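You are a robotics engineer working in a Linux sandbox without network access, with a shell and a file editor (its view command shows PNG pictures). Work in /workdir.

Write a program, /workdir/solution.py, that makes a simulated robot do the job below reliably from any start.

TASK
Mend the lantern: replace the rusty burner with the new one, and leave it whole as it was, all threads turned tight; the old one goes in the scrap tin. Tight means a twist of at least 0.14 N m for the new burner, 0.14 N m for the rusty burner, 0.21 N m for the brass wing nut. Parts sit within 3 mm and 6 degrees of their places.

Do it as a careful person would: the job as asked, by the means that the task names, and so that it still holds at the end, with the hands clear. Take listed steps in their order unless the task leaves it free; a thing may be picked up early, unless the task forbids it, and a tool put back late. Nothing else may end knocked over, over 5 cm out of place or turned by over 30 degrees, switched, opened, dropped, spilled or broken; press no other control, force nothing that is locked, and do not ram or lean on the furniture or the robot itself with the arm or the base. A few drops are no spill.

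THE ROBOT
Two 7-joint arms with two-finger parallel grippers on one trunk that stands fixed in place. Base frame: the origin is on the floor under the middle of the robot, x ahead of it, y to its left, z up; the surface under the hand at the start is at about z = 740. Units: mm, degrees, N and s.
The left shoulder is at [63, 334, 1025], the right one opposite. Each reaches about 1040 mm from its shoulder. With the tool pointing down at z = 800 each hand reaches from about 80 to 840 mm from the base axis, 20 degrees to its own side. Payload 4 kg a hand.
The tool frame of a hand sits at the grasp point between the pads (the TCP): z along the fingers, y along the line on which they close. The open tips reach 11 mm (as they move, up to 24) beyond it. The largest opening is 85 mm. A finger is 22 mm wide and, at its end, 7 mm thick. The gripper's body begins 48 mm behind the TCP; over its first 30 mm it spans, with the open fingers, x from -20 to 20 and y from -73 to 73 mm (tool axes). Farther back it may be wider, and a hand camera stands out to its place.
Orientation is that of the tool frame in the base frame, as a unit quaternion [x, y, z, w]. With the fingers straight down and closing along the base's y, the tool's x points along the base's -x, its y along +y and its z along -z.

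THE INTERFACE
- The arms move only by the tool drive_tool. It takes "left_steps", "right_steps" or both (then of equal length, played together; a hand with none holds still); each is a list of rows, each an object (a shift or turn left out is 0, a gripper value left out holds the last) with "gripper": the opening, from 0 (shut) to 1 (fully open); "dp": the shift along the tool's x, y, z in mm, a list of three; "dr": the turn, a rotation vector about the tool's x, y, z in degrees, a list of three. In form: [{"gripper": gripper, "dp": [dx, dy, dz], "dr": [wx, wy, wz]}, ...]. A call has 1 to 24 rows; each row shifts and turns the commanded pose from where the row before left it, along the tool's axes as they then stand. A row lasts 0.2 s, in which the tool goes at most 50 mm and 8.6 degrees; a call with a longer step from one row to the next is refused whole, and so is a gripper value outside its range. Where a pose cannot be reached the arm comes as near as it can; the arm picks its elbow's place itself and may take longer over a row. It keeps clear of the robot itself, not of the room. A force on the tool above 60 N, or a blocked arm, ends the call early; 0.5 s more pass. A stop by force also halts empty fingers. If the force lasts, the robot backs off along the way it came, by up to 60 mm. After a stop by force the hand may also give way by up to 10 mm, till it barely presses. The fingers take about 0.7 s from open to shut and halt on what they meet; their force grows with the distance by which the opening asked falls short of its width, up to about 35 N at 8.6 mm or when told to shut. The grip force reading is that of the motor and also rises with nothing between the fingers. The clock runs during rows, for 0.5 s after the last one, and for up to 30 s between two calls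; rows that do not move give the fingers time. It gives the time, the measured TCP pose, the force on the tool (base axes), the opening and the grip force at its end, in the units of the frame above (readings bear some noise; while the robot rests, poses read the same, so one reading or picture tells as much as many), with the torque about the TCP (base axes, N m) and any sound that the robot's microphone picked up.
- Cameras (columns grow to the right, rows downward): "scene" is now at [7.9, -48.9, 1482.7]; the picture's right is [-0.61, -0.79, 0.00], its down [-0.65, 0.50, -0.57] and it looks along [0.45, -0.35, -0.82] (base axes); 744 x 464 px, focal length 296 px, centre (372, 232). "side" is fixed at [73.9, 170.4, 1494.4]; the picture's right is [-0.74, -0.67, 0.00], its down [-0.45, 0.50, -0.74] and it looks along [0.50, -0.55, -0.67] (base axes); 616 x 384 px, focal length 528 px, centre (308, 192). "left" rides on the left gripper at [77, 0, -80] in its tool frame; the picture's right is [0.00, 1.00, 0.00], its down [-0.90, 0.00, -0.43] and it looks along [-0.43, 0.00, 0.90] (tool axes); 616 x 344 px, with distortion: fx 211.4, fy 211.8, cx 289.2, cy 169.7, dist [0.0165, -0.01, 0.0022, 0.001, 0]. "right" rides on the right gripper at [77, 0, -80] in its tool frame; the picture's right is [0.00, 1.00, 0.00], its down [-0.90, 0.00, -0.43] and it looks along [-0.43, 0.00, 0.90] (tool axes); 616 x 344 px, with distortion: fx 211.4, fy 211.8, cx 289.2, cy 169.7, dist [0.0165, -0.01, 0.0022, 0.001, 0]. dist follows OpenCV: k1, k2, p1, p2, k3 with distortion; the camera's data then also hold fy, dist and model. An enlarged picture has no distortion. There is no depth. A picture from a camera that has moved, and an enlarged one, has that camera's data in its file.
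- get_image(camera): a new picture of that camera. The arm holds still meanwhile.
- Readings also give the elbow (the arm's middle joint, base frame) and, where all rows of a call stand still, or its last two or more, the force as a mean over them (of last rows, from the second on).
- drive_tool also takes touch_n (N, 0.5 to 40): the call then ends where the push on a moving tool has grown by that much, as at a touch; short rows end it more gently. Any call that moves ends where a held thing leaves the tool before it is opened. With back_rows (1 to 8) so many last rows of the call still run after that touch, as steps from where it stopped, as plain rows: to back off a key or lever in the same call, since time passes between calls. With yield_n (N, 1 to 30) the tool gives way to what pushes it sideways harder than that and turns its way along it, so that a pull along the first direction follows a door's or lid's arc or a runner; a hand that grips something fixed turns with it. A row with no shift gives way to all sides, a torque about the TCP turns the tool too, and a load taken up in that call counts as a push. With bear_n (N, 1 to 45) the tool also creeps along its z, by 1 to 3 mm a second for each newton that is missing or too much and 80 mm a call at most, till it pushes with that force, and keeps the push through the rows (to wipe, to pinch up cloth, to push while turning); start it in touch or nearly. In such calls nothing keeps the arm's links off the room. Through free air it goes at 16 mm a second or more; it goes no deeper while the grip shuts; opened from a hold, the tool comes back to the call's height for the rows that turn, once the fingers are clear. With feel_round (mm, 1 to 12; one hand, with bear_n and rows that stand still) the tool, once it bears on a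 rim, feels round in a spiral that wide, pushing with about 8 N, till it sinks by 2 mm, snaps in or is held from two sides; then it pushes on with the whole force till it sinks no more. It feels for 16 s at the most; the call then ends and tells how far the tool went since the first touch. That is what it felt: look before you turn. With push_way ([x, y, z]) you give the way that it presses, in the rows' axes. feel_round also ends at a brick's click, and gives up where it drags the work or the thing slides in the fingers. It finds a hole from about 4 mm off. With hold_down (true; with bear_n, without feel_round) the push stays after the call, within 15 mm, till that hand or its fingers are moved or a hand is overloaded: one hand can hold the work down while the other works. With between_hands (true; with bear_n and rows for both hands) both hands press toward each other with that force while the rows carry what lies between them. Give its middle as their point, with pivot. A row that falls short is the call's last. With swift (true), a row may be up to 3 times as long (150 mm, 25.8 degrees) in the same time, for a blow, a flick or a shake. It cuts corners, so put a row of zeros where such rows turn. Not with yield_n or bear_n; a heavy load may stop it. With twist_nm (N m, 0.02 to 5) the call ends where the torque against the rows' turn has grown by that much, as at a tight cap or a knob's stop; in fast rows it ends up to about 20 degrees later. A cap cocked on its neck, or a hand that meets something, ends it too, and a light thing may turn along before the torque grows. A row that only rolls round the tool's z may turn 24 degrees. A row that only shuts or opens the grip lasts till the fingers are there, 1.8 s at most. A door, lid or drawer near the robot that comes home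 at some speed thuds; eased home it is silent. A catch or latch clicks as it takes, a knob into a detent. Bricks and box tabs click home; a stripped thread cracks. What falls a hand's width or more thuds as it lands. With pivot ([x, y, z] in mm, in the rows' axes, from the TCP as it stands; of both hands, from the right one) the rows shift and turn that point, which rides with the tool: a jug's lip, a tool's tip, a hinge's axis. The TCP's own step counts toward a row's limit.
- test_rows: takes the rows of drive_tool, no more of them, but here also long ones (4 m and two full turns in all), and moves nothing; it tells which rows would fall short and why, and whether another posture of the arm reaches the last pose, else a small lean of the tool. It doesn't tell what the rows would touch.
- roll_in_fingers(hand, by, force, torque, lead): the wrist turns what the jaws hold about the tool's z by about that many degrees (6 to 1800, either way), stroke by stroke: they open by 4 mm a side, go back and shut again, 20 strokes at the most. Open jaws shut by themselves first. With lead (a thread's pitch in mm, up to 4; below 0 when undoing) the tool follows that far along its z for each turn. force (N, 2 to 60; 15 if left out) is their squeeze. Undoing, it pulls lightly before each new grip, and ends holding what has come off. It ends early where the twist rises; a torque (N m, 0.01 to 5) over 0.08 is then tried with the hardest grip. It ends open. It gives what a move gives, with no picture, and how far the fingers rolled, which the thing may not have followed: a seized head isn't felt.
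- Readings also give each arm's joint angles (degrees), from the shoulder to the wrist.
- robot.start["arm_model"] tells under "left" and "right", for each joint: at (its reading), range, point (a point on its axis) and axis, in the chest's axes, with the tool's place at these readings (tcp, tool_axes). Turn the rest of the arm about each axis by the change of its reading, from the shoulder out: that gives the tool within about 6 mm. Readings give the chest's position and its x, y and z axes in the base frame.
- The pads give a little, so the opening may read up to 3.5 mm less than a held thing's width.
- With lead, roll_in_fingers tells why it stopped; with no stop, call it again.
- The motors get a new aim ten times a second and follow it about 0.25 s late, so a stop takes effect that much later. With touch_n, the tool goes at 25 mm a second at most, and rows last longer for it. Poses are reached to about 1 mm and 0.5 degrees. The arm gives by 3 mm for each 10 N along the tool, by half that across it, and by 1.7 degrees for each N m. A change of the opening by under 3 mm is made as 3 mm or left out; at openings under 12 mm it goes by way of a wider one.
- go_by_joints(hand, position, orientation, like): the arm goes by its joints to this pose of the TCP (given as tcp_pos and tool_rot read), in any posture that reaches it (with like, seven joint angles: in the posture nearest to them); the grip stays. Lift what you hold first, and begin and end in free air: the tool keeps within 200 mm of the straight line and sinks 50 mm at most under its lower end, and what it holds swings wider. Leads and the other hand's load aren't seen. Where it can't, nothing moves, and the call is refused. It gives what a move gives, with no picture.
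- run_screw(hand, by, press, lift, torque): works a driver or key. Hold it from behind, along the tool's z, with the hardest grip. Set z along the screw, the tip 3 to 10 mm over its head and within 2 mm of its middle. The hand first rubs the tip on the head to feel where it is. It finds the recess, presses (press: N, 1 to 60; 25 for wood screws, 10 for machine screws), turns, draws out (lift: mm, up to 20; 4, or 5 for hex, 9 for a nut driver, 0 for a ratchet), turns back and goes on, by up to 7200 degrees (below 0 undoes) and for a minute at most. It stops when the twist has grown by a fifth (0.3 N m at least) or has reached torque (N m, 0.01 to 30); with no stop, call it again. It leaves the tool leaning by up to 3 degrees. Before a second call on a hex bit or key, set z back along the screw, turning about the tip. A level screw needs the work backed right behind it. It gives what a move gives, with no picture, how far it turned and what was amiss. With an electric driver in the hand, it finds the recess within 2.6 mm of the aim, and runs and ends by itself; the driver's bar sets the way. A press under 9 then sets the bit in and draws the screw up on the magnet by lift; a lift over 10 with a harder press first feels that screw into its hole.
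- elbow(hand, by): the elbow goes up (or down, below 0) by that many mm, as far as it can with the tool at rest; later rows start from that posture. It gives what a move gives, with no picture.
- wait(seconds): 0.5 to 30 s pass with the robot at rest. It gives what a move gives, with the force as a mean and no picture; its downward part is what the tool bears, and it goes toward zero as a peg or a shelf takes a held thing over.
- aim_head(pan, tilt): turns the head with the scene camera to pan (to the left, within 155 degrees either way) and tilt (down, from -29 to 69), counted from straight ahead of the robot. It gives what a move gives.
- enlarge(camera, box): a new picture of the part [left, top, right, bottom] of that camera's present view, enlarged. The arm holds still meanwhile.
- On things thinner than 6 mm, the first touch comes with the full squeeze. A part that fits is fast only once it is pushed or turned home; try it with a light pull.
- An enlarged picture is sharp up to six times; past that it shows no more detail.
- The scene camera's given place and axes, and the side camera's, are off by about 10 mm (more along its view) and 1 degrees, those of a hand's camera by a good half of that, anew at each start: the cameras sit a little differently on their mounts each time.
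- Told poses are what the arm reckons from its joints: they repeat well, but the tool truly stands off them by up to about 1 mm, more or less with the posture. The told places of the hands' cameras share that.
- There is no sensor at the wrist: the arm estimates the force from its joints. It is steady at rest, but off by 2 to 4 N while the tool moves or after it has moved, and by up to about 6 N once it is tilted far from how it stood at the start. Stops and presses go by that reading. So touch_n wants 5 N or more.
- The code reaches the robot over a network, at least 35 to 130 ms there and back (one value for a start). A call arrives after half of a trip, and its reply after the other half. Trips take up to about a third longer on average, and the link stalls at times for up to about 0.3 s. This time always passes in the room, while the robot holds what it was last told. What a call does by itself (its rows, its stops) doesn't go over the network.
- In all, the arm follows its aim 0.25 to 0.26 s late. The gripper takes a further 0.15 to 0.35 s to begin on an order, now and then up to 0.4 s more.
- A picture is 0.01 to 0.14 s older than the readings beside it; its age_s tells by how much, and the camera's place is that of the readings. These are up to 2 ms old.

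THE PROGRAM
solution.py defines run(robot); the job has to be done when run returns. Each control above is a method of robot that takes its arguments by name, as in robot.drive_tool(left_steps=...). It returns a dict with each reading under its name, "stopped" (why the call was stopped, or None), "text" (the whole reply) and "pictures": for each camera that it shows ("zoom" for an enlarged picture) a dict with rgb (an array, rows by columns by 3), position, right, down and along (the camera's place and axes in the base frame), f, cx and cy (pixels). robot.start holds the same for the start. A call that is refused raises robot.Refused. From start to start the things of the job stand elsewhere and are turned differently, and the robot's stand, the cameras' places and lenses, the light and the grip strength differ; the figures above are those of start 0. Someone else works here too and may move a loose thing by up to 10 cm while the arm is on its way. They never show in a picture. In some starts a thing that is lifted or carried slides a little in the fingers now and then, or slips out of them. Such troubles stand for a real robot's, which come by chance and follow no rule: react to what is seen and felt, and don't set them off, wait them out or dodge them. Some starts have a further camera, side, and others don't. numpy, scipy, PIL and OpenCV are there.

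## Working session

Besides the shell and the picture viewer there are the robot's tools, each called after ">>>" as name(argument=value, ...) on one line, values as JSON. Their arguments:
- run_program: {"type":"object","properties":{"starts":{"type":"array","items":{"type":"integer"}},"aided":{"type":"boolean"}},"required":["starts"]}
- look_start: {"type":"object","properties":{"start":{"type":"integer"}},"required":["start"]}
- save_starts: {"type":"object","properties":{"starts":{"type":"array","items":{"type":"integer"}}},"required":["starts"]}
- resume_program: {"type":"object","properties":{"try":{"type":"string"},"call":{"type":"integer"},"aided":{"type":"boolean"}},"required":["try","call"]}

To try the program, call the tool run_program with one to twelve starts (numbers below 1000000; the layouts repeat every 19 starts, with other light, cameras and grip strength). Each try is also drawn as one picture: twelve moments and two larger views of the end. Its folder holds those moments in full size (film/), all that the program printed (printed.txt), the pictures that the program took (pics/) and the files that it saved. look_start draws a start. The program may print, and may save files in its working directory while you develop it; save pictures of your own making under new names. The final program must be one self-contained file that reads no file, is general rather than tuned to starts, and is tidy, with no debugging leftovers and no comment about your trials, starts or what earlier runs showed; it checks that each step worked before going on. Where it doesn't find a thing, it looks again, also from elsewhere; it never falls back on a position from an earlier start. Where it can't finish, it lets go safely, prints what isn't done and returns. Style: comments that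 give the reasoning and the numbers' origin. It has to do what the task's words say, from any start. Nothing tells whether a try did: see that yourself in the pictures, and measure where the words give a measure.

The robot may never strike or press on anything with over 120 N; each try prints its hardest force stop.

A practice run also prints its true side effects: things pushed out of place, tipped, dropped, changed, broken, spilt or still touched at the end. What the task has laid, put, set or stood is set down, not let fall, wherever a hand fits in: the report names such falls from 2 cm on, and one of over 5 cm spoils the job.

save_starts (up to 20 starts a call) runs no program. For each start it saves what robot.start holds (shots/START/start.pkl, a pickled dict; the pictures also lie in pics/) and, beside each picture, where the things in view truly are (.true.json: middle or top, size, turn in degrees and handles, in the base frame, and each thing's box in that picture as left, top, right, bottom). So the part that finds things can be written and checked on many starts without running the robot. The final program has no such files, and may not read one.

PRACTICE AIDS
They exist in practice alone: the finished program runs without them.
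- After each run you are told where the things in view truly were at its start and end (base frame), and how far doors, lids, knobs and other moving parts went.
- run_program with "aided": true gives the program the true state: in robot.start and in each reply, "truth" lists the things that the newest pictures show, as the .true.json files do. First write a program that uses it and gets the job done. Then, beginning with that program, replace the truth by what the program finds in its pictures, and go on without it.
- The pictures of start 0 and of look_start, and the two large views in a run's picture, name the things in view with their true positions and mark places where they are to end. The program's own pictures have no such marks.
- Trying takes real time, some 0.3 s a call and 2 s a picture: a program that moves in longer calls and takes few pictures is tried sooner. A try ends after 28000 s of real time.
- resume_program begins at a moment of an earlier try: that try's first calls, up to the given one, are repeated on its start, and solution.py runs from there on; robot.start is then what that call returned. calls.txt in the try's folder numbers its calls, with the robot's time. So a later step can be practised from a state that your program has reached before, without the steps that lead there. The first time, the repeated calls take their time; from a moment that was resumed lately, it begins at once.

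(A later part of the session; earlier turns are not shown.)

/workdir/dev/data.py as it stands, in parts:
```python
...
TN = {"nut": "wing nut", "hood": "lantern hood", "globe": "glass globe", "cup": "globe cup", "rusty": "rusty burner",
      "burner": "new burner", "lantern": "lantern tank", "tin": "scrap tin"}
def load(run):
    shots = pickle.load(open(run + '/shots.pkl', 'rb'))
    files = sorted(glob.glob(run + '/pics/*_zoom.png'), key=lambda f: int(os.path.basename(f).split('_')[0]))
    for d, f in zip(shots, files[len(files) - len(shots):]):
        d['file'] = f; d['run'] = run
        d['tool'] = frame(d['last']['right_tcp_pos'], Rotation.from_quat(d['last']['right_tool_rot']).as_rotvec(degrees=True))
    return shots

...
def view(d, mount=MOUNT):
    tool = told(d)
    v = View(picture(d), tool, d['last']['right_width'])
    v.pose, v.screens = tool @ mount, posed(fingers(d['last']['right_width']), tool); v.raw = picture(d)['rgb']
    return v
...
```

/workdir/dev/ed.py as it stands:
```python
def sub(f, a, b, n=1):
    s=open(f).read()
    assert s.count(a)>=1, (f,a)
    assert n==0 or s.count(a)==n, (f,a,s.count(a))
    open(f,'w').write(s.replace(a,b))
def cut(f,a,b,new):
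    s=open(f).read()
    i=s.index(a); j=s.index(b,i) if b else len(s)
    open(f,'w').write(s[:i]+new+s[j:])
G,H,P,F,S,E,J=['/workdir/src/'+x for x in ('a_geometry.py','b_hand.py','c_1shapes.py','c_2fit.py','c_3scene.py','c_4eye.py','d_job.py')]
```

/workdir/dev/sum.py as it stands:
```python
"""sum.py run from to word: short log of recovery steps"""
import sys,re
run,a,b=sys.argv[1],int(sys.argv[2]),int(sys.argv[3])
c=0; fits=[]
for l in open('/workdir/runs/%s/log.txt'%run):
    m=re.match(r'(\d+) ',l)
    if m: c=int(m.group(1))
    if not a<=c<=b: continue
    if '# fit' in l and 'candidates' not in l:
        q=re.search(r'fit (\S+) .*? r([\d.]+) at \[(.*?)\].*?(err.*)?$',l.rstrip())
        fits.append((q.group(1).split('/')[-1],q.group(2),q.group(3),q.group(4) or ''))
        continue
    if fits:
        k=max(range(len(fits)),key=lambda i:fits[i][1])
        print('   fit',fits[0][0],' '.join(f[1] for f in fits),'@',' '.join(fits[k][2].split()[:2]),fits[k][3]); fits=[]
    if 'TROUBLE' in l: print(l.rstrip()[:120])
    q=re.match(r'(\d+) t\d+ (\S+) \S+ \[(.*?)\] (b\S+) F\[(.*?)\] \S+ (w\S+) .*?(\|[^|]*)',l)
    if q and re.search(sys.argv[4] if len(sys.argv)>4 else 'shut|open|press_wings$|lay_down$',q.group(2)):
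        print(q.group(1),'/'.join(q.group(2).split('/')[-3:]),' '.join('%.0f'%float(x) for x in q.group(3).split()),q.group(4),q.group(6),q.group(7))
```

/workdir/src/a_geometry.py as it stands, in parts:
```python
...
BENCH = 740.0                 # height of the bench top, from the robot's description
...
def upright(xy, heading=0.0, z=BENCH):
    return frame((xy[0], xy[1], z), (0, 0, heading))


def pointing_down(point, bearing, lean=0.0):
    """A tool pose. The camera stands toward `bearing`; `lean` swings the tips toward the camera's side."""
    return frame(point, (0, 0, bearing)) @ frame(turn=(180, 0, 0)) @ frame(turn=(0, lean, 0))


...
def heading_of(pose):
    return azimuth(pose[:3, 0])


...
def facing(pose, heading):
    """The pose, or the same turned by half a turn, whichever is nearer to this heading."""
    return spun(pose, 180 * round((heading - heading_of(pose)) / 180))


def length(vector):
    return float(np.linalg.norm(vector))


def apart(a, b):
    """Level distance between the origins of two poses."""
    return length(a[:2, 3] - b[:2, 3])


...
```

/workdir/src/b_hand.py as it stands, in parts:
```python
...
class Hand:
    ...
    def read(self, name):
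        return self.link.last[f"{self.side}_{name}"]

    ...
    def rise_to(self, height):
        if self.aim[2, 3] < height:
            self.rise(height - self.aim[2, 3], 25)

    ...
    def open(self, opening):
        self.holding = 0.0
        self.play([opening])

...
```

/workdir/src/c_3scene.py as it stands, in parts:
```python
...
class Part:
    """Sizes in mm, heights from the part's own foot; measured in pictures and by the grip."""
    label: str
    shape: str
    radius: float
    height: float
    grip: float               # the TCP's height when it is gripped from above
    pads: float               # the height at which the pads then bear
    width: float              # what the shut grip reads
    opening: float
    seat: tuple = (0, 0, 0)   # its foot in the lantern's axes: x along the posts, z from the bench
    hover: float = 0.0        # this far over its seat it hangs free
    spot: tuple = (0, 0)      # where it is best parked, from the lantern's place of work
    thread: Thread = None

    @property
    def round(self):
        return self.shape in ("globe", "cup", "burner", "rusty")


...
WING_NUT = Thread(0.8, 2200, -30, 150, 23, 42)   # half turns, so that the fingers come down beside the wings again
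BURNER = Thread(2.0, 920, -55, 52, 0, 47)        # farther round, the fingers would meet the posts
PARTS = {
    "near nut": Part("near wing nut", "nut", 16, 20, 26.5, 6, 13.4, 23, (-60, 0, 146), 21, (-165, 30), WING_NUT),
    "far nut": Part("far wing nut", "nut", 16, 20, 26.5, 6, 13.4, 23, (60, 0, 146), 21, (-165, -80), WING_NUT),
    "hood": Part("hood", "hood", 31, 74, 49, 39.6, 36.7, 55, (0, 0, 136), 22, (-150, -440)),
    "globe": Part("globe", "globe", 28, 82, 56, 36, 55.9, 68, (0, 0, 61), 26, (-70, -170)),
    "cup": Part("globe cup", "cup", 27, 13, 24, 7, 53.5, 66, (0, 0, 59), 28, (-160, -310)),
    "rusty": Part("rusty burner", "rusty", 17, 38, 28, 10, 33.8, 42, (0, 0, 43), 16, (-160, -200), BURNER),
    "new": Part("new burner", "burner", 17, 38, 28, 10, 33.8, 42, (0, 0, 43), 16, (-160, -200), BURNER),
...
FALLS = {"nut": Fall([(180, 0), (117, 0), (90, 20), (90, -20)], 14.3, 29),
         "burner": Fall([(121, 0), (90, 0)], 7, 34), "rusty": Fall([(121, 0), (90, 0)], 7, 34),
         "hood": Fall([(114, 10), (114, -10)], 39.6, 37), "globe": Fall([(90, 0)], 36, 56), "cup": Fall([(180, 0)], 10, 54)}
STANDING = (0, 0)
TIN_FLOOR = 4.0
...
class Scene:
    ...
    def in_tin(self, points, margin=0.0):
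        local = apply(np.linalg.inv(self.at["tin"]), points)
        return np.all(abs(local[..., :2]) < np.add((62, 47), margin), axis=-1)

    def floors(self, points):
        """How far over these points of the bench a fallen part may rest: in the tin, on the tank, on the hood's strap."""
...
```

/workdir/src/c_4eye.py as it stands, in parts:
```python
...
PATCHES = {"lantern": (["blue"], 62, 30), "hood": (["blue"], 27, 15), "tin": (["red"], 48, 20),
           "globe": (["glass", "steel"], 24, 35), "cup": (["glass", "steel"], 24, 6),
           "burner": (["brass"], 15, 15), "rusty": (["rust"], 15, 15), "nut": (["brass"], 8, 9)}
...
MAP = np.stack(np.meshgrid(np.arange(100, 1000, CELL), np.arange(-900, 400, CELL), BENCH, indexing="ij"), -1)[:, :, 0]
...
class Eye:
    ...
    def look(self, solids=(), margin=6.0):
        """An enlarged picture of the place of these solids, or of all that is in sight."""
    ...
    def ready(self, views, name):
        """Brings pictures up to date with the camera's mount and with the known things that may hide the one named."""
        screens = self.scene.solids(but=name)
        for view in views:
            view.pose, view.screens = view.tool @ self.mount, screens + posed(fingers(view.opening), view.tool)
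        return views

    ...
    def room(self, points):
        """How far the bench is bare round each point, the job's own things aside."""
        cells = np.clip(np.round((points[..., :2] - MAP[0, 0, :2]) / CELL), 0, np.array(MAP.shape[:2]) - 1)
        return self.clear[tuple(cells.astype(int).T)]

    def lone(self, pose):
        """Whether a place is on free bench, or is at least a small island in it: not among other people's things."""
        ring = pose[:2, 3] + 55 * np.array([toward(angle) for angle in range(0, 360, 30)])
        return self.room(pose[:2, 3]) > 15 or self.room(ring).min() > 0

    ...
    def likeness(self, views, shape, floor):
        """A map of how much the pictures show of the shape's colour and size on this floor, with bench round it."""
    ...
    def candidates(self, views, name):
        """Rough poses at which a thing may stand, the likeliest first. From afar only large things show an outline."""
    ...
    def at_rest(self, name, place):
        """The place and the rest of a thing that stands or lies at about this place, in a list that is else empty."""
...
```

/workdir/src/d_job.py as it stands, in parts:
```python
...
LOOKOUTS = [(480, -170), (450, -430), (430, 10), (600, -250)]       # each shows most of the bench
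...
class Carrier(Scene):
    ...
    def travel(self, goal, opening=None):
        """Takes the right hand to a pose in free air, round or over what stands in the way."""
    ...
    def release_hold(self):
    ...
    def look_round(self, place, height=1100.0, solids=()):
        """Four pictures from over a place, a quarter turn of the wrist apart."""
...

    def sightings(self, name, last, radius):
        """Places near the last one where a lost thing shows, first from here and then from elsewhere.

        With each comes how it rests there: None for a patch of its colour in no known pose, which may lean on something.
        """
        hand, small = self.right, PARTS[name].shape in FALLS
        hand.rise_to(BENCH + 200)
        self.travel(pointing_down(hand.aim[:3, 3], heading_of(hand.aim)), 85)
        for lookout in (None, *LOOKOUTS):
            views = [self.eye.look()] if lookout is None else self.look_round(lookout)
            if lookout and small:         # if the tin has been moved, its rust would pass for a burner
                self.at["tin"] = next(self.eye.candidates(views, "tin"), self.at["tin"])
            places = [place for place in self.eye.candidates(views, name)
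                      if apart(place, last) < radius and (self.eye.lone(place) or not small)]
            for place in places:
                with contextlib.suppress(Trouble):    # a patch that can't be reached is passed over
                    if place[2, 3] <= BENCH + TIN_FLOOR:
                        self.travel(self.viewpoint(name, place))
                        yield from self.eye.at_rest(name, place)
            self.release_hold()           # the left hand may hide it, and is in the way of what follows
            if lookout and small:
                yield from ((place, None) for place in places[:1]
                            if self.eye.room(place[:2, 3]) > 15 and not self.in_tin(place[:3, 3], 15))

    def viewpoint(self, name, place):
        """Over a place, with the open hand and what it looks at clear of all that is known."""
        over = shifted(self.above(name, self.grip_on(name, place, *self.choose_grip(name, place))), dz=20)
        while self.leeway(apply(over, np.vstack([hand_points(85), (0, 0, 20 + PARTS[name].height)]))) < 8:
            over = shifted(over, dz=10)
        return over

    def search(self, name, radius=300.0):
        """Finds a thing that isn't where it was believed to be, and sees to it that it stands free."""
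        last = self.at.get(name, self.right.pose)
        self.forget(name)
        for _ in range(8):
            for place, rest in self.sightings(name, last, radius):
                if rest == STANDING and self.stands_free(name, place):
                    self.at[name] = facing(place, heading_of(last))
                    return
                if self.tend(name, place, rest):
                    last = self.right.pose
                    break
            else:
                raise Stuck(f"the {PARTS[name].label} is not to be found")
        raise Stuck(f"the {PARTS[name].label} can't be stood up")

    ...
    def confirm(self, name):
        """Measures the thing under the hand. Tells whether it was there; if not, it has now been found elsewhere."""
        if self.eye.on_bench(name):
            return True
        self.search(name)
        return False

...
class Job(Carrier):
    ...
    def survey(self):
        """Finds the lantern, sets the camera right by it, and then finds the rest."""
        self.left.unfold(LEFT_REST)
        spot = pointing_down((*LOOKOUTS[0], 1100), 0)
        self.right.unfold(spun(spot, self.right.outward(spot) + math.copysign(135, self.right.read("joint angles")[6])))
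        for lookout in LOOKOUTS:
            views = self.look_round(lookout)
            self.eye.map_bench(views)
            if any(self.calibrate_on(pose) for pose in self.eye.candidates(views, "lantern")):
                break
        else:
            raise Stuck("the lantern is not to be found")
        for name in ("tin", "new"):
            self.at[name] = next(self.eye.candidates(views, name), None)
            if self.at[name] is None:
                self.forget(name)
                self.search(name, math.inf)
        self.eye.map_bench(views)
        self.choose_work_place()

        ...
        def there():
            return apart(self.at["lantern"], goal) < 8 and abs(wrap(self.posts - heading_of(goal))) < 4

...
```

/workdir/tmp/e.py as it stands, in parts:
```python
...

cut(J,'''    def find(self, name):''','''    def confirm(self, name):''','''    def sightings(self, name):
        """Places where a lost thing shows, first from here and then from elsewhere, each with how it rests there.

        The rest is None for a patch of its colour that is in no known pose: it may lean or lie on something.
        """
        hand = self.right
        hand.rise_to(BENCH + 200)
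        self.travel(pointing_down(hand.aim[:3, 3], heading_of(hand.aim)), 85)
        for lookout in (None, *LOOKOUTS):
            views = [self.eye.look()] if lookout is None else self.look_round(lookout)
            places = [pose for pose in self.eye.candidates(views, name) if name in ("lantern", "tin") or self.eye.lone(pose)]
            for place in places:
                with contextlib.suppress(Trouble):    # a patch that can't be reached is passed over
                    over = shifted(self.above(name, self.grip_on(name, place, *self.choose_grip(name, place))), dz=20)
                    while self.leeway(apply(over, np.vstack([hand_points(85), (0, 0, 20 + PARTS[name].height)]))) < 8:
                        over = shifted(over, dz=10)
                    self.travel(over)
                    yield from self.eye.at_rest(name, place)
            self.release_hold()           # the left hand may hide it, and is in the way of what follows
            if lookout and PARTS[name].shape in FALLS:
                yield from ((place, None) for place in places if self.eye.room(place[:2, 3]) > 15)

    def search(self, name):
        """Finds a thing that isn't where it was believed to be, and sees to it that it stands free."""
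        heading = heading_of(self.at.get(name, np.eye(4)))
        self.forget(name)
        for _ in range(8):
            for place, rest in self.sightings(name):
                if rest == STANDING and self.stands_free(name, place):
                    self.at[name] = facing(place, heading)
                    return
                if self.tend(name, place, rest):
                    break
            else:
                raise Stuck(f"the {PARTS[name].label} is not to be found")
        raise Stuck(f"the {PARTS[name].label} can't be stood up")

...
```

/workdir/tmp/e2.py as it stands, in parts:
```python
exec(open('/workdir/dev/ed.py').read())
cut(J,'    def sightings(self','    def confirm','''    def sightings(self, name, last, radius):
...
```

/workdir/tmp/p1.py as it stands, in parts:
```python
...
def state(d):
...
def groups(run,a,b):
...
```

```bash
cd /workdir; cat > tmp/p2.py <<'E'
exec(open('/workdir/tmp/p1.py').read().split("if __name__")[0])
import collections,re
R=collections.defaultdict(list)
for run in sorted(glob.glob('runs/049_*')+glob.glob('runs/05[01]_*')):
    shots=load(run); seen=collections.Counter()
    for g in groups(run[5:],20,9999):
        d=g[-1]
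        if 'sightings' not in d['where'] and 'search' not in d['where']: continue
        names=[n for n in ('near nut','far nut','hood','globe','cup','rusty','new') if n not in d['at'] and n not in d['fitted']]
        if len(names)!=1 or 'lantern' not in d['at']: continue
        name=names[0]; seen[name,len(g)]+=1
        if seen[name,len(g)]>4: continue
        s,e=state(d); vs=[view(x,e.mount) for x in g]
        shape=PARTS[name].shape; floors=s.floors(MAP)
        worth=np.array([e.likeness(e.ready(vs,name),shape,f) for f in floors])
        tr=[t['centre'] for x in g for t in x['truth'] or [] if TN[shape] in t['name'] and 'centre' in t]
        for i in range(3):
            b=np.unravel_index(worth.argmax(),worth.shape); w=worth[b]; p=MAP[b[1:]]
            if w<0.2: break
            worth[:, np.linalg.norm(MAP-p,axis=2)<2*PATCHES[shape][1]+20]=0
            ok=any(length(p[:2]-t[:2])<45 for t in tr)
            if e.lone(upright(p)): R[shape,len(g),ok].append('%.2f'%w+('*' if i==0 else '')+('' if ok else '(%d,%d)'%tuple(p[:2])))
for k in sorted(R): print(k,' '.join(sorted(R[k],reverse=not k[2])[:9]),len(R[k]))
E
python tmp/p2.py
```

```text
('burner', 1, False) 0.49*(391,-303) 0.38(343,-228) 0.36*(355,-333) 0.31*(358,-336) 0.30*(367,-336) 5
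('burner', 1, True) 0.56* 0.69* 0.69* 0.71* 4
('burner', 4, False) 0.42*(367,-330) 0.39*(346,-228) 0.38*(355,-330) 0.22(574,-165) 4
('burner', 4, True) 0.24 0.25 0.26 0.44* 0.52* 0.64* 0.69* 0.85* 8
('cup', 1, False) 0.41*(403,-285) 0.39(580,-93) 0.36(550,-57) 0.36(484,-105) 0.33(484,-105) 0.33(367,-30) 0.33(229,-531) 0.32(568,-84) 0.30(574,-93) 9
('cup', 1, True) 0.63* 0.65* 0.68* 3
('cup', 4, False) 0.64(583,-108) 0.60*(337,-567) 0.59(526,-201) 0.59(337,-567) 0.58(523,-87) 0.56(997,21) 0.55(517,-192) 0.55(394,-570) 8
('cup', 4, True) 0.84* 1
('globe', 1, False) 0.58(217,-138) 0.56(586,276) 0.55(805,-234) 0.53(523,249) 0.47(706,-663) 0.47(268,174) 0.46(586,-231) 0.46(268,-402) 0.44(271,213) 33
('globe', 1, True) 0.47* 0.50* 0.57* 0.63* 0.64* 0.64* 0.64* 0.64* 0.64* 19
('globe', 4, False) 0.61(502,297) 0.60(502,297) 0.55(685,-648) 0.49(499,282) 4
('globe', 4, True) 0.76* 0.78* 0.79* 0.80* 0.81* 0.82* 0.82* 0.82* 8
('hood', 1, False) 0.50(418,-189) 1
('hood', 1, True) 0.52* 0.53* 0.54* 0.55* 0.56* 0.56* 0.56* 0.58* 0.58* 16
('hood', 4, False) 0.53*(487,-141) 0.43(493,-246) 0.34*(466,-93) 0.30(523,-150) 0.21(958,-33) 5
('hood', 4, True) 0.45* 0.53* 0.64* 0.72* 0.73* 0.79* 6
('nut', 1, False) 0.53*(520,-174) 1
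('nut', 1, True) 0.34 0.36* 0.49* 0.52* 0.61* 0.63* 6
('nut', 4, False) 0.21(664,-144) 0.21(664,-141) 0.20(667,-144) 0.20(634,-213) 4
('nut', 4, True) 0.21 0.23 0.59* 0.69* 0.70* 0.71* 0.72* 0.77* 0.78* 14
('rusty', 1, False) 0.57*(610,-207) 0.56(583,-276) 0.50(640,-471) 0.50(595,-381) 0.50(541,-375) 0.48(586,-507) 0.40(670,-531) 0.36(667,-420) 0.36(592,-321) 15
('rusty', 1, True) 0.65* 0.71* 0.71* 0.73* 0.74* 0.74* 0.74* 0.75* 8
('rusty', 4, False) 0.67*(634,-453) 0.66(631,-396) 0.65*(634,-504) 0.64(583,-390) 0.63(631,-453) 0.60(634,-510) 0.59(694,-393) 0.58*(628,-393) 0.56*(544,-204) 20
('rusty', 4, True) 0.41 0.91* 0.91* 0.91* 4
```

```bash
cd /workdir; cat > tmp/e3.py <<'E'
exec(open('/workdir/dev/ed.py').read())
cut(J,'    def sightings(self','    def viewpoint','''    def sightings(self, name):
        """Places where a lost thing shows, first close by and then from elsewhere, each with how it rests there.

        The rest is None for a patch of its colour in no known pose, which may lean or lie on something. Of a small
        part only the likeliest patch is visited: the next ones are other people's things, whose height isn't known.
        """
        hand, small = self.right, PARTS[name].shape in FALLS
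        hand.rise_to(BENCH + 200)
        self.travel(pointing_down(hand.aim[:3, 3], heading_of(hand.aim)), 85)
        for lookout in (None, *LOOKOUTS):
            views = self.look_round(lookout) if lookout else [self.eye.look()]
            if lookout and small:         # if the tin has been moved, its rust would pass for a burner
                self.at["tin"] = next(self.eye.candidates(views, "tin"), self.at["tin"])
            for place in self.eye.candidates(views, name):
                if small and not (self.eye.lone(place) and (lookout or apart(place, views[0].tool) < 250)):
                    continue
                with contextlib.suppress(Trouble):    # a patch that can't be reached is passed over
                    if place[2, 3] <= BENCH + TIN_FLOOR:
                        self.travel(self.viewpoint(name, place))
                        yield from self.eye.at_rest(name, place)
                if small and not self.in_tin(place[:3, 3], 15):
                    if lookout and self.eye.room(place[:2, 3]) > 15:
                        yield place, None
                    break
            self.release_hold()           # the left hand may hide it, and is in the way of what follows

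''')
sub(J,'''    def search(self, name, radius=300.0):''','''    def search(self, name):''')
sub(J,'''        last = self.at.get(name, self.right.pose)
''','''        heading = heading_of(self.at.get(name, np.eye(4)))
''')
sub(J,'self.sightings(name, last, radius)','self.sightings(name)')
sub(J,'facing(place, heading_of(last))','facing(place, heading)')
sub(J,'''                    last = self.right.pose
''','')
sub(J,'self.search(name, math.inf)','self.search(name)')
sub(J,'''        with contextlib.suppress(Trouble):
            if rest in (None, STANDING):''','''        self.release_hold()
        with contextlib.suppress(Trouble):
            if rest in (None, STANDING):''')
sub(S,'(-165, -80), WING_NUT','(-165, -65), WING_NUT')
sub(S,'(-150, -440))','(-140, -480))')
sub(S,'(-70, -170))','(-140, -365))')
sub(S,'(-160, -310))','(-110, -260))')
sub(S,'(-160, -200), BURNER','(-150, -160), BURNER',2)
sub(S,"# where it is best parked, from the lantern's place of work","# where it is best parked, from the place of work: no part is then carried over another")
E
python tmp/e3.py; INJ=0.001 SEED=1 W="{'near':40,'nut':0.4}" python dev/mk.py real
```

```text
(no output)
```

>>> run_program(starts=[57,58,59,60,61,62,63,64], aided=true)

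```text
start 57: the program ran to its end; ended at 1440 s after 718 calls; force stops 0; side effects: none; picture: runs/052_start57/film.png
truly, at the start (base frame, mm): lantern tank middle [519.0, -271.0, 820.0], turned -95.0 degrees; globe cup middle [519.0, -271.0, 805.0], turned -95.0 degrees; glass globe middle [519.0, -271.0, 842.0], turned -95.0 degrees; lantern hood middle [519.0, -271.0, 913.0], turned -95.0 degrees; new burner middle [530.0, -48.0, 759.0], turned -162.0 degrees; brass wing nut middle [524.0, -211.0, 896.0], turned -95.0 degrees; brass wing nut middle [514.0, -331.0, 896.0], turned -95.0 degrees; rusty burner middle [519.0, -271.0, 802.0], turned -95.0 degrees; scrap tin top [575.0, -450.0, 744.0], turned -90.0 degrees; scrap tin middle [575.0, -450.0, 757.0], turned -90.0 degrees
truly, at the end (base frame, mm): lantern tank middle [547.0, -144.0, 820.0], turned -17.0 degrees; globe cup middle [482.0, -300.0, 746.0], turned -12.0 degrees; glass globe middle [402.0, -511.0, 781.0], turned 16.0 degrees; lantern hood middle [402.0, -621.0, 777.0], turned -15.0 degrees; new burner middle [372.0, -299.0, 759.0], turned -168.0 degrees; brass wing nut middle [371.0, -109.0, 750.0], turned -45.0 degrees; brass wing nut middle [341.0, -209.0, 750.0], turned -15.0 degrees; rusty burner middle [547.0, -144.0, 802.0], turned -17.0 degrees; scrap tin top [575.0, -450.0, 744.0], turned -90.0 degrees; fork bracket middle [510.0, 292.0, 802.0], turned -90.0 degrees; scrap tin middle [575.0, -450.0, 757.0], turned -90.0 degrees; fork bracket middle [585.0, 292.0, 802.0], turned -90.0 degrees
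DROP 108 near nut park/set_down/travel/_drop 484 -126 946
! 108 the part slipped out of the fingers
DROP 172 far nut park/set_down/travel/_drop 544 -222 881
! 172 the part slipped out of the fingers
! 249 no grip on the lying far wing nut
! 279 the part slipped out of the fingers
DROP 364 cup park/set_down/travel/_drop 522 -191 864
! 364 the part slipped out of the fingers
! 412 the part slipped out of the fingers
! 716 the globe cup can't be stood up
Stopped: the globe cup can't be stood up. Not done: take the globe cup off; put the rusty burner in the scrap tin; fit the new burner; fit the globe cup; fit the globe; fit the hood; fit the near wing nut; fit the far wing nut; put the lantern back.

start 58: the program ran to its end; ended at 1793 s after 1008 calls; force stops 0; side effects: none; picture: runs/052_start58/film.png
truly, at the start (base frame, mm): lantern tank middle [627.0, -209.0, 820.0], turned -107.0 degrees; globe cup middle [627.0, -209.0, 805.0], turned -107.0 degrees; glass globe middle [627.0, -209.0, 842.0], turned -107.0 degrees; lantern hood middle [627.0, -209.0, 913.0], turned -107.0 degrees; new burner middle [419.0, 105.0, 759.0], turned 17.0 degrees; brass wing nut middle [645.0, -151.0, 896.0], turned -107.0 degrees; brass wing nut middle [610.0, -266.0, 896.0], turned -107.0 degrees; rusty burner middle [627.0, -209.0, 802.0], turned -107.0 degrees; scrap tin top [575.0, -400.0, 744.0], turned -90.0 degrees
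truly, at the end (base frame, mm): 
DROP 146 far nut park/set_down/travel/_drop 569 -192 942
! 146 the part slipped out of the fingers
! 200 the part slipped out of the fingers
! 265 the part slipped out of the fingers
DROP 353 hood park/set_down/travel/_drop 516 -231 908
! 353 the part slipped out of the fingers
DROP 537 new refit/put_on/travel/_drop 550 -168 886
! 537 the part slipped out of the fingers
DROP 590 new refit/put_on/travel/_drop 558 -201 847
! 590 the part slipped out of the fingers
DROP 716 cup refit/put_on/travel/_drop 501 -242 836
! 716 the part slipped out of the fingers
DROP 735 cup refit/put_on/travel/_drop 535 -170 863
! 735 the part slipped out of the fingers
! 814 could not grip the globe cup
! 866 the globe cup has shifted in the fingers
! 901 the globe cup has shifted in the fingers
! 1006 could not grip the globe cup
Stopped: could not grip the globe cup. Not done: fit the globe cup; fit the globe; fit the hood; fit the near wing nut; fit the far wing nut; put the lantern back.

start 59: the program ran to its end; ended at 1134 s after 514 calls; force stops 0; side effects: none; picture: runs/052_start59/film.png
truly, at the start (base frame, mm): lantern tank middle [585.0, -230.0, 820.0], turned -75.0 degrees; globe cup middle [585.0, -230.0, 805.0], turned -75.0 degrees; glass globe middle [585.0, -230.0, 842.0], turned -75.0 degrees; lantern hood middle [585.0, -230.0, 913.0], turned -75.0 degrees; new burner middle [554.0, 34.0, 759.0], turned 68.0 degrees; brass wing nut middle [570.0, -172.0, 896.0], turned -75.0 degrees; brass wing nut middle [600.0, -288.0, 896.0], turned -75.0 degrees; rusty burner middle [585.0, -230.0, 802.0], turned -75.0 degrees; scrap tin top [575.0, -450.0, 744.0], turned -90.0 degrees; scrap tin middle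 [575.0, -450.0, 757.0], turned -90.0 degrees; lantern leaflet middle [817.0, -559.0, 873.0], turned -95.0 degrees
truly, at the end (base frame, mm): lantern tank middle [586.0, -230.0, 820.0], turned -75.0 degrees; globe cup middle [587.0, -231.0, 805.0], turned -33.0 degrees; glass globe middle [586.0, -230.0, 842.0], turned -76.0 degrees; lantern hood middle [587.0, -230.0, 913.0], turned -75.0 degrees; new burner middle [586.0, -230.0, 802.0], turned -121.0 degrees; brass wing nut middle [571.0, -172.0, 896.0], turned 26.0 degrees; brass wing nut middle [602.0, -288.0, 896.0], turned 30.0 degrees; rusty burner middle [575.0, -450.0, 763.0], turned 154.0 degrees; scrap tin top [575.0, -450.0, 744.0], turned -90.0 degrees; fork bracket middle [510.0, 292.0, 802.0], turned -90.0 degrees; fork bracket middle [585.0, 292.0, 802.0], turned -90.0 degrees; scrap tin middle [575.0, -450.0, 757.0], turned -90.0 degrees; lantern leaflet middle [817.0, -559.0, 873.0], turned -95.0 degrees
DROP 161 hood park/set_down/travel/_drop 506 -262 842
! 161 the part slipped out of the fingers
The lantern is whole again with the new burner in it, and the rusty one is in the scrap tin.

start 60: the program ran to its end; ended at 1204 s after 586 calls; force stops 0; side effects: none; picture: runs/052_start60/film.png
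truly, at the start (base frame, mm): lantern tank middle [695.0, -171.0, 820.0], turned -50.0 degrees; globe cup middle [695.0, -171.0, 805.0], turned -50.0 degrees; glass globe middle [695.0, -171.0, 842.0], turned -50.0 degrees; lantern hood middle [695.0, -171.0, 913.0], turned -50.0 degrees; new burner middle [656.0, -18.0, 759.0], turned -176.0 degrees; brass wing nut middle [657.0, -125.0, 896.0], turned -50.0 degrees; brass wing nut middle [734.0, -217.0, 896.0], turned -50.0 degrees; rusty burner middle [695.0, -171.0, 802.0], turned -50.0 degrees; scrap tin top [625.0, -400.0, 744.0], turned -90.0 degrees; fork bracket middle [560.0, 342.0, 802.0], turned -90.0 degrees
truly, at the end (base frame, mm): lantern tank middle [694.0, -172.0, 820.0], turned -50.0 degrees; globe cup middle [694.0, -172.0, 805.0], turned -50.0 degrees; glass globe middle [694.0, -172.0, 842.0], turned -50.0 degrees; lantern hood middle [695.0, -172.0, 913.0], turned -50.0 degrees; new burner middle [694.0, -172.0, 802.0], turned 21.0 degrees; brass wing nut middle [655.0, -126.0, 896.0], turned 64.0 degrees; brass wing nut middle [733.0, -218.0, 896.0], turned 61.0 degrees; rusty burner middle [625.0, -399.0, 763.0], turned 14.0 degrees; scrap tin top [625.0, -400.0, 744.0], turned -90.0 degrees; fork bracket middle [560.0, 342.0, 802.0], turned -90.0 degrees; scrap tin middle [625.0, -400.0, 757.0], turned -90.0 degrees; fork bracket middle [635.0, 343.0, 802.0], turned -90.0 degrees; lantern leaflet middle [937.0, -422.0, 873.0], turned -91.0 degrees
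DROP 245 rusty scrap/travel/_drop 556 -189 838
! 245 the part slipped out of the fingers
DROP 512 far nut refit/put_on/_drop 600 -163 932
! 512 the part slipped out of the fingers
The lantern is whole again with the new burner in it, and the rusty one is in the scrap tin.

start 61: the program ran to its end; ended at 1806 s after 907 calls; force stops 2, the hardest at 91 N; side effects: scrap tin was pushed out of place; picture: runs/052_start61/film.png
truly, at the start (base frame, mm): lantern tank middle [595.0, -103.0, 820.0], turned -135.0 degrees; globe cup middle [595.0, -103.0, 805.0], turned -135.0 degrees; glass globe middle [595.0, -103.0, 842.0], turned -135.0 degrees; lantern hood middle [595.0, -103.0, 913.0], turned -135.0 degrees; new burner middle [725.0, 55.0, 759.0], turned -63.0 degrees; brass wing nut middle [637.0, -60.0, 896.0], turned -135.0 degrees; brass wing nut middle [553.0, -146.0, 896.0], turned -135.0 degrees; rusty burner middle [595.0, -103.0, 802.0], turned -135.0 degrees; scrap tin top [564.0, -305.0, 744.0], turned 140.0 degrees; scrap tin middle [564.0, -305.0, 757.0], turned 140.0 degrees; fork bracket middle [510.0, 342.0, 802.0], turned -90.0 degrees; fork bracket middle [585.0, 342.0, 802.0], turned -90.0 degrees
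truly, at the end (base frame, mm): lantern tank middle [595.0, -103.0, 820.0], turned -134.0 degrees; globe cup middle [595.0, -104.0, 805.0], turned -115.0 degrees; glass globe middle [596.0, -104.0, 842.0], turned -45.0 degrees; lantern hood middle [595.0, -103.0, 913.0], turned 46.0 degrees; new burner middle [595.0, -103.0, 802.0], turned -133.0 degrees; brass wing nut middle [636.0, -60.0, 896.0], turned 128.0 degrees; brass wing nut middle [553.0, -146.0, 896.0], turned 146.0 degrees; rusty burner middle [322.0, -643.0, 763.0], turned -66.0 degrees; scrap tin top [321.0, -642.0, 744.0], turned 142.0 degrees; fork bracket middle [510.0, 342.0, 802.0], turned -90.0 degrees; fork bracket middle [585.0, 342.0, 802.0], turned -90.0 degrees
! 49 the part slipped out of the fingers
DROP 193 hood park/set_down/travel/_drop 520 -185 954
! 193 the part slipped out of the fingers
! 211 no grip on the lying hood
DROP 436 globe refit/put_on/travel/_drop 530 -137 899
! 436 the part slipped out of the fingers
DROP 551 hood refit/put_on/travel/_drop 512 -210 913
! 551 the part slipped out of the fingers
DROP 632 near nut refit/put_on/travel/_drop 438 -91 930
! 632 the part slipped out of the fingers
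! 698 the near wing nut is held askew
DROP 773 far nut refit/put_on/_drop 598 -138 916
! 773 the part slipped out of the fingers
! 797 the far wing nut has shifted in the fingers
! 798 drive_tool was refused (row 1 steps farther than a row can; nothing moved)
! 822 the lantern has been moved
The lantern is whole again with the new burner in it, and the rusty one is in the scrap tin.

start 62: the program ran to its end; ended at 1390 s after 692 calls; force stops 0; side effects: none; picture: runs/052_start62/film.png
truly, at the start (base frame, mm): lantern tank middle [590.0, -231.0, 820.0], turned -88.0 degrees; globe cup middle [590.0, -231.0, 805.0], turned -88.0 degrees; glass globe middle [590.0, -231.0, 842.0], turned -88.0 degrees; lantern hood middle [590.0, -231.0, 913.0], turned -88.0 degrees; new burner middle [498.0, -89.0, 759.0], turned -169.0 degrees; brass wing nut middle [588.0, -171.0, 896.0], turned -88.0 degrees; brass wing nut middle [593.0, -291.0, 896.0], turned -88.0 degrees; rusty burner middle [590.0, -231.0, 802.0], turned -88.0 degrees; scrap tin top [575.0, -400.0, 744.0], turned -90.0 degrees; scrap tin middle [575.0, -400.0, 757.0], turned -90.0 degrees; lantern leaflet middle [844.0, -423.0, 873.0], turned -91.0 degrees
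truly, at the end (base frame, mm): lantern tank middle [591.0, -229.0, 820.0], turned -87.0 degrees; globe cup middle [591.0, -229.0, 805.0], turned -78.0 degrees; glass globe middle [591.0, -230.0, 842.0], turned -73.0 degrees; lantern hood middle [590.0, -230.0, 913.0], turned -87.0 degrees; new burner middle [591.0, -229.0, 802.0], turned -9.0 degrees; brass wing nut middle [588.0, -169.0, 896.0], turned 13.0 degrees; brass wing nut middle [594.0, -289.0, 896.0], turned -156.0 degrees; rusty burner middle [575.0, -400.0, 763.0], turned 153.0 degrees; scrap tin top [575.0, -400.0, 744.0], turned -90.0 degrees; scrap tin middle [575.0, -400.0, 757.0], turned -90.0 degrees; fork bracket middle [510.0, 342.0, 802.0], turned -90.0 degrees; fork bracket middle [585.0, 342.0, 802.0], turned -90.0 degrees; lantern leaflet middle [844.0, -423.0, 873.0], turned -91.0 degrees
DROP 177 globe take_off/shed_cup/_drop 539 -144 868
! 177 the part slipped out of the fingers
DROP 211 cup take_off/_drop 541 -142 842
! 211 the part slipped out of the fingers
DROP 408 near nut refit/put_on/_drop 488 -131 913
! 408 the part slipped out of the fingers
! 427 the near wing nut is held askew
DROP 558 far nut refit/put_on/_drop 587 -174 930
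! 558 the part slipped out of the fingers
The lantern is whole again with the new burner in it, and the rusty one is in the scrap tin.

start 63: the program ran to its end; ended at 1348 s after 678 calls; force stops 0; side effects: none; picture: runs/052_start63/film.png
truly, at the start (base frame, mm): lantern tank middle [703.0, -140.0, 820.0], turned -80.0 degrees; globe cup middle [703.0, -140.0, 805.0], turned -80.0 degrees; glass globe middle [703.0, -140.0, 842.0], turned -80.0 degrees; lantern hood middle [703.0, -140.0, 913.0], turned -80.0 degrees; new burner middle [636.0, -314.0, 759.0], turned 145.0 degrees; brass wing nut middle [693.0, -81.0, 896.0], turned -80.0 degrees; brass wing nut middle [714.0, -199.0, 896.0], turned -80.0 degrees; rusty burner middle [703.0, -140.0, 802.0], turned -80.0 degrees; scrap tin top [675.0, -450.0, 744.0], turned -90.0 degrees; scrap tin middle [675.0, -450.0, 757.0], turned -90.0 degrees; fork bracket middle [610.0, 292.0, 802.0], turned -90.0 degrees
truly, at the end (base frame, mm): lantern tank middle [702.0, -141.0, 820.0], turned -80.0 degrees; globe cup middle [702.0, -142.0, 805.0], turned -175.0 degrees; glass globe middle [703.0, -141.0, 842.0], turned -140.0 degrees; lantern hood middle [702.0, -140.0, 913.0], turned -80.0 degrees; new burner middle [702.0, -141.0, 802.0], turned -65.0 degrees; brass wing nut middle [691.0, -82.0, 896.0], turned 25.0 degrees; brass wing nut middle [713.0, -200.0, 896.0], turned 36.0 degrees; rusty burner middle [675.0, -450.0, 763.0], turned -103.0 degrees; scrap tin top [675.0, -450.0, 744.0], turned -90.0 degrees; fork bracket middle [610.0, 292.0, 802.0], turned -90.0 degrees; fork bracket middle [685.0, 293.0, 802.0], turned -90.0 degrees; lantern leaflet middle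 [864.0, -459.0, 873.0], turned -95.0 degrees; scrap tin middle [675.0, -450.0, 757.0], turned -90.0 degrees
DROP 49 lantern carry_lantern/set_down/travel/_drop 619 -140 944
! 49 the part slipped out of the fingers
DROP 194 globe park/set_down/travel/_drop 507 -235 856
! 194 the part slipped out of the fingers
DROP 225 cup park/set_down/travel/_drop 496 -251 814
! 225 the part slipped out of the fingers
DROP 289 rusty scrap/travel/_drop 572 -260 825
! 289 the part slipped out of the fingers
The lantern is whole again with the new burner in it, and the rusty one is in the scrap tin.

start 64: the program ran to its end; ended at 1066 s after 492 calls; force stops 0; side effects: none; picture: runs/052_start64/film.png
truly, at the start (base frame, mm): lantern tank middle [553.0, -148.0, 820.0], turned -123.0 degrees; globe cup middle [553.0, -148.0, 805.0], turned -123.0 degrees; glass globe middle [553.0, -148.0, 842.0], turned -123.0 degrees; lantern hood middle [553.0, -148.0, 913.0], turned -123.0 degrees; new burner middle [550.0, 121.0, 759.0], turned 106.0 degrees; brass wing nut middle [586.0, -98.0, 896.0], turned -123.0 degrees; brass wing nut middle [520.0, -198.0, 896.0], turned -123.0 degrees; rusty burner middle [553.0, -148.0, 802.0], turned -123.0 degrees; scrap tin top [575.0, -400.0, 744.0], turned -90.0 degrees; scrap tin middle [575.0, -400.0, 757.0], turned -90.0 degrees; fork bracket middle [510.0, 342.0, 802.0], turned -90.0 degrees; lantern leaflet middle [788.0, -332.0, 873.0], turned -88.0 degrees; fork bracket middle [585.0, 342.0, 802.0], turned -90.0 degrees
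truly, at the end (base frame, mm): lantern tank middle [554.0, -148.0, 820.0], turned -124.0 degrees; globe cup middle [554.0, -148.0, 805.0], turned -94.0 degrees; glass globe middle [553.0, -147.0, 842.0], turned 120.0 degrees; lantern hood middle [553.0, -147.0, 913.0], turned -124.0 degrees; new burner middle [554.0, -148.0, 802.0], turned 50.0 degrees; brass wing nut middle [587.0, -98.0, 896.0], turned -29.0 degrees; brass wing nut middle [520.0, -198.0, 896.0], turned -12.0 degrees; rusty burner middle [575.0, -400.0, 763.0], turned -26.0 degrees; scrap tin top [575.0, -400.0, 744.0], turned -90.0 degrees; fork bracket middle [510.0, 342.0, 802.0], turned -90.0 degrees; lantern leaflet middle [788.0, -332.0, 873.0], turned -88.0 degrees; fork bracket middle [585.0, 342.0, 802.0], turned -90.0 degrees; scrap tin middle [575.0, -400.0, 757.0], turned -90.0 degrees
DROP 179 globe park/set_down/travel/_drop 499 -258 847
! 179 the part slipped out of the fingers
The lantern is whole again with the new burner in it, and the rusty one is in the scrap tin.
```

```bash
cd /workdir; python dev/sum.py 052_start61 190 260 'shut|open|lay_down$|fetch$|turn_over$' | cut -c1-150 | head -50; grep -n "stopped" runs/052_start61/log.txt | grep -v "changed by as much\|twist" | cut -c1-260 | head -20
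```

```text
190 take_off/close_on/shut 541 -113 926 b-13 w36.8 |hood 541 -113 913 y166 t0 
   # TROUBLE park/set_down/travel: ('the part slipped out of the fingers',)
194 recover/let_go/open 521 -185 954 b-13 w55.2 |globe 541 -111 842 y165 t0 
   fit at_rest 0.32 0.42 0.39 @ 506.2 -230.2 err 2.2 4.8 h3.7 (t111 z715)
   fit turn_over 0.28 @ 507.0 -230.0 err 3.0 5.0 h5.8 (t111 z715)
210 search/tend/turn_over 507 -238 795 b84 w53.2 |hood 504 -235 759 y168 t111 
211 tend/turn_over/shut 508 -238 801 b84 w0.0 |hood 506 -232 759 y160 t110 
   # TROUBLE search/tend/turn_over: ('no grip on the lying hood',)
   fit at_rest 0.25 0.35 0.41 @ 507.9 -227.1 err 1.9 4.9 h-4.3 (t110 z707)
   fit turn_over 0.33 @ 507.9 -226.6 err 1.9 5.4 h-4.4 (t110 z707)
219 search/tend/turn_over 504 -233 766 b66 w53.2 |hood 506 -232 759 y160 t110 
220 tend/turn_over/shut 505 -234 767 b66 w39.5 |hood 505 -230 759 y163 t110 
221 search/tend/turn_over 505 -233 807 b66 w39.5 |hood 505 -229 799 y164 t110 
223 tend/turn_over/lay_down 624 -508 767 b-14 w38.8 |hood 631 -508 760 y90 t110 
224 lay_down/let_go/open 624 -508 766 b-14 w54.8 |hood 631 -508 759 y91 t111 
   fit at_rest 0.32 0.39 0.45 @ 636.3 -508.0 err 5.3 -0.0 h-6.5 (t111 z712)
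   fit turn_over 0.27 @ 637.1 -506.1 err 6.1 1.9 h-2.5 (t111 z712)
239 search/tend/turn_over 616 -506 765 b-2 w53.2 |hood 631 -508 759 y90 t111 
240 tend/turn_over/shut 616 -505 766 b-2 w40.0 |hood 632 -505 759 y86 t111 
241 search/tend/turn_over 616 -506 806 b-2 w40.0 |hood 632 -506 799 y85 t111 
252 tend/turn_over/lay_down 511 -480 796 b-15 w40.5 |hood 501 -476 782 y68 t15 
253 lay_down/let_go/open 510 -480 796 b-16 w56.8 |hood 498 -468 777 y78 t0 
70:49 t90 park/set_down/travel R24 [522.3 86.2 786.5] b-17 F[-2 2 1] Tz0.04 w0.0 J26,-8,45,-60 e-28,1268 L1 |burner 588 61 759 y-66 t0 |tank 595 -103 820 y-135 t0 ['stopped in row 7 (right hand): the held thing left the tool; the commanded pose is now the meas
259:212 t477 search/sightings/rise_to R6 [506.6 -237.8 849.6] b84 F[-1 1 -0] Tz-0.05 w0.0 J-47,37,54,40 e-423,1338 L1 |hood 506 -232 759 y160 t110 |tank 541 -113 820 y166 t0 ['stopped in row 3 (right hand): the held thing left the tool; the commanded pose is n
485:399 t839 refit/screw_home/turn R11 [541.2 -113.3 816.7] b-3 F[-2 -1 2] Tz-0.13 w33.5 J-65,58,70,-70 e-387,1228 L31 |burner 542 -114 802 y168 t0 |tank 542 -114 820 y166 t0 ['stopped in row 5 (right hand): the torque grew by the amount asked; the commanded p
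911:750 t1475 refit/screw_home/turn R18 [483.9 -99.4 912.9] b70 F[1 1 2] Tz-0.12 w12.8 J-68,47,74,3 e-382,1305 L33 |nut 484 -100 896 y92 t0 |tank 541 -119 820 y162 t0 ['stopped in row 7 (right hand): the torque grew by the amount asked; the commanded pose is n
961:790 t1541 take_off/unscrew/turn R16 [600.0 -133.8 917.2] b1 F[-1 -1 1] Tz0.01 w12.8 J62,-45,80,11 e-87,1280 L-1 |nut 601 -134 901 y-22 t0 |tank 543 -152 820 y-162 t0 ['stops so far: 1, the hardest at 60 N', 'stopped in row 6 (left hand): the force on the t
971:798 t1554 park/set_down/travel R18 [561.4 -182.4 942.3] b96 F[0 1 -0] Tz-0.08 w12.8 J43,-27,67,102 e-171,1363 L-1 |nut 562 -182 927 y74 t3 |tank 566 -206 820 y-119 t0 ['stops so far: 2, the hardest at 91 N', 'stopped in row 8 (right hand): the force on the
1039:851 t1638 refit/put_on R3 [583.5 -181.5 916.8] b-149 F[-2 0 2] Tz0.12 w14.0 J43,-29,71,-144 e-156,1332 L31 |nut 583 -182 901 y-149 t0 |tank 554 -234 820 y-119 t0 ['the right tool went since the first touch: [-0.9, 0.3, -7.5]', 'stops so far: 2, the hardes
1066:878 t1766 refit/screw_home/turn R19 [583.6 -181.6 912.6] b-55 F[0 -0 1] Tz-0.01 w12.8 J-0,1,65,-71 e-265,1356 L32 |nut 584 -182 896 y149 t0 |tank 555 -234 820 y-119 t0 ['stops so far: 2, the hardest at 91 N', 'stopped in row 4 (right hand): the torque gre
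```

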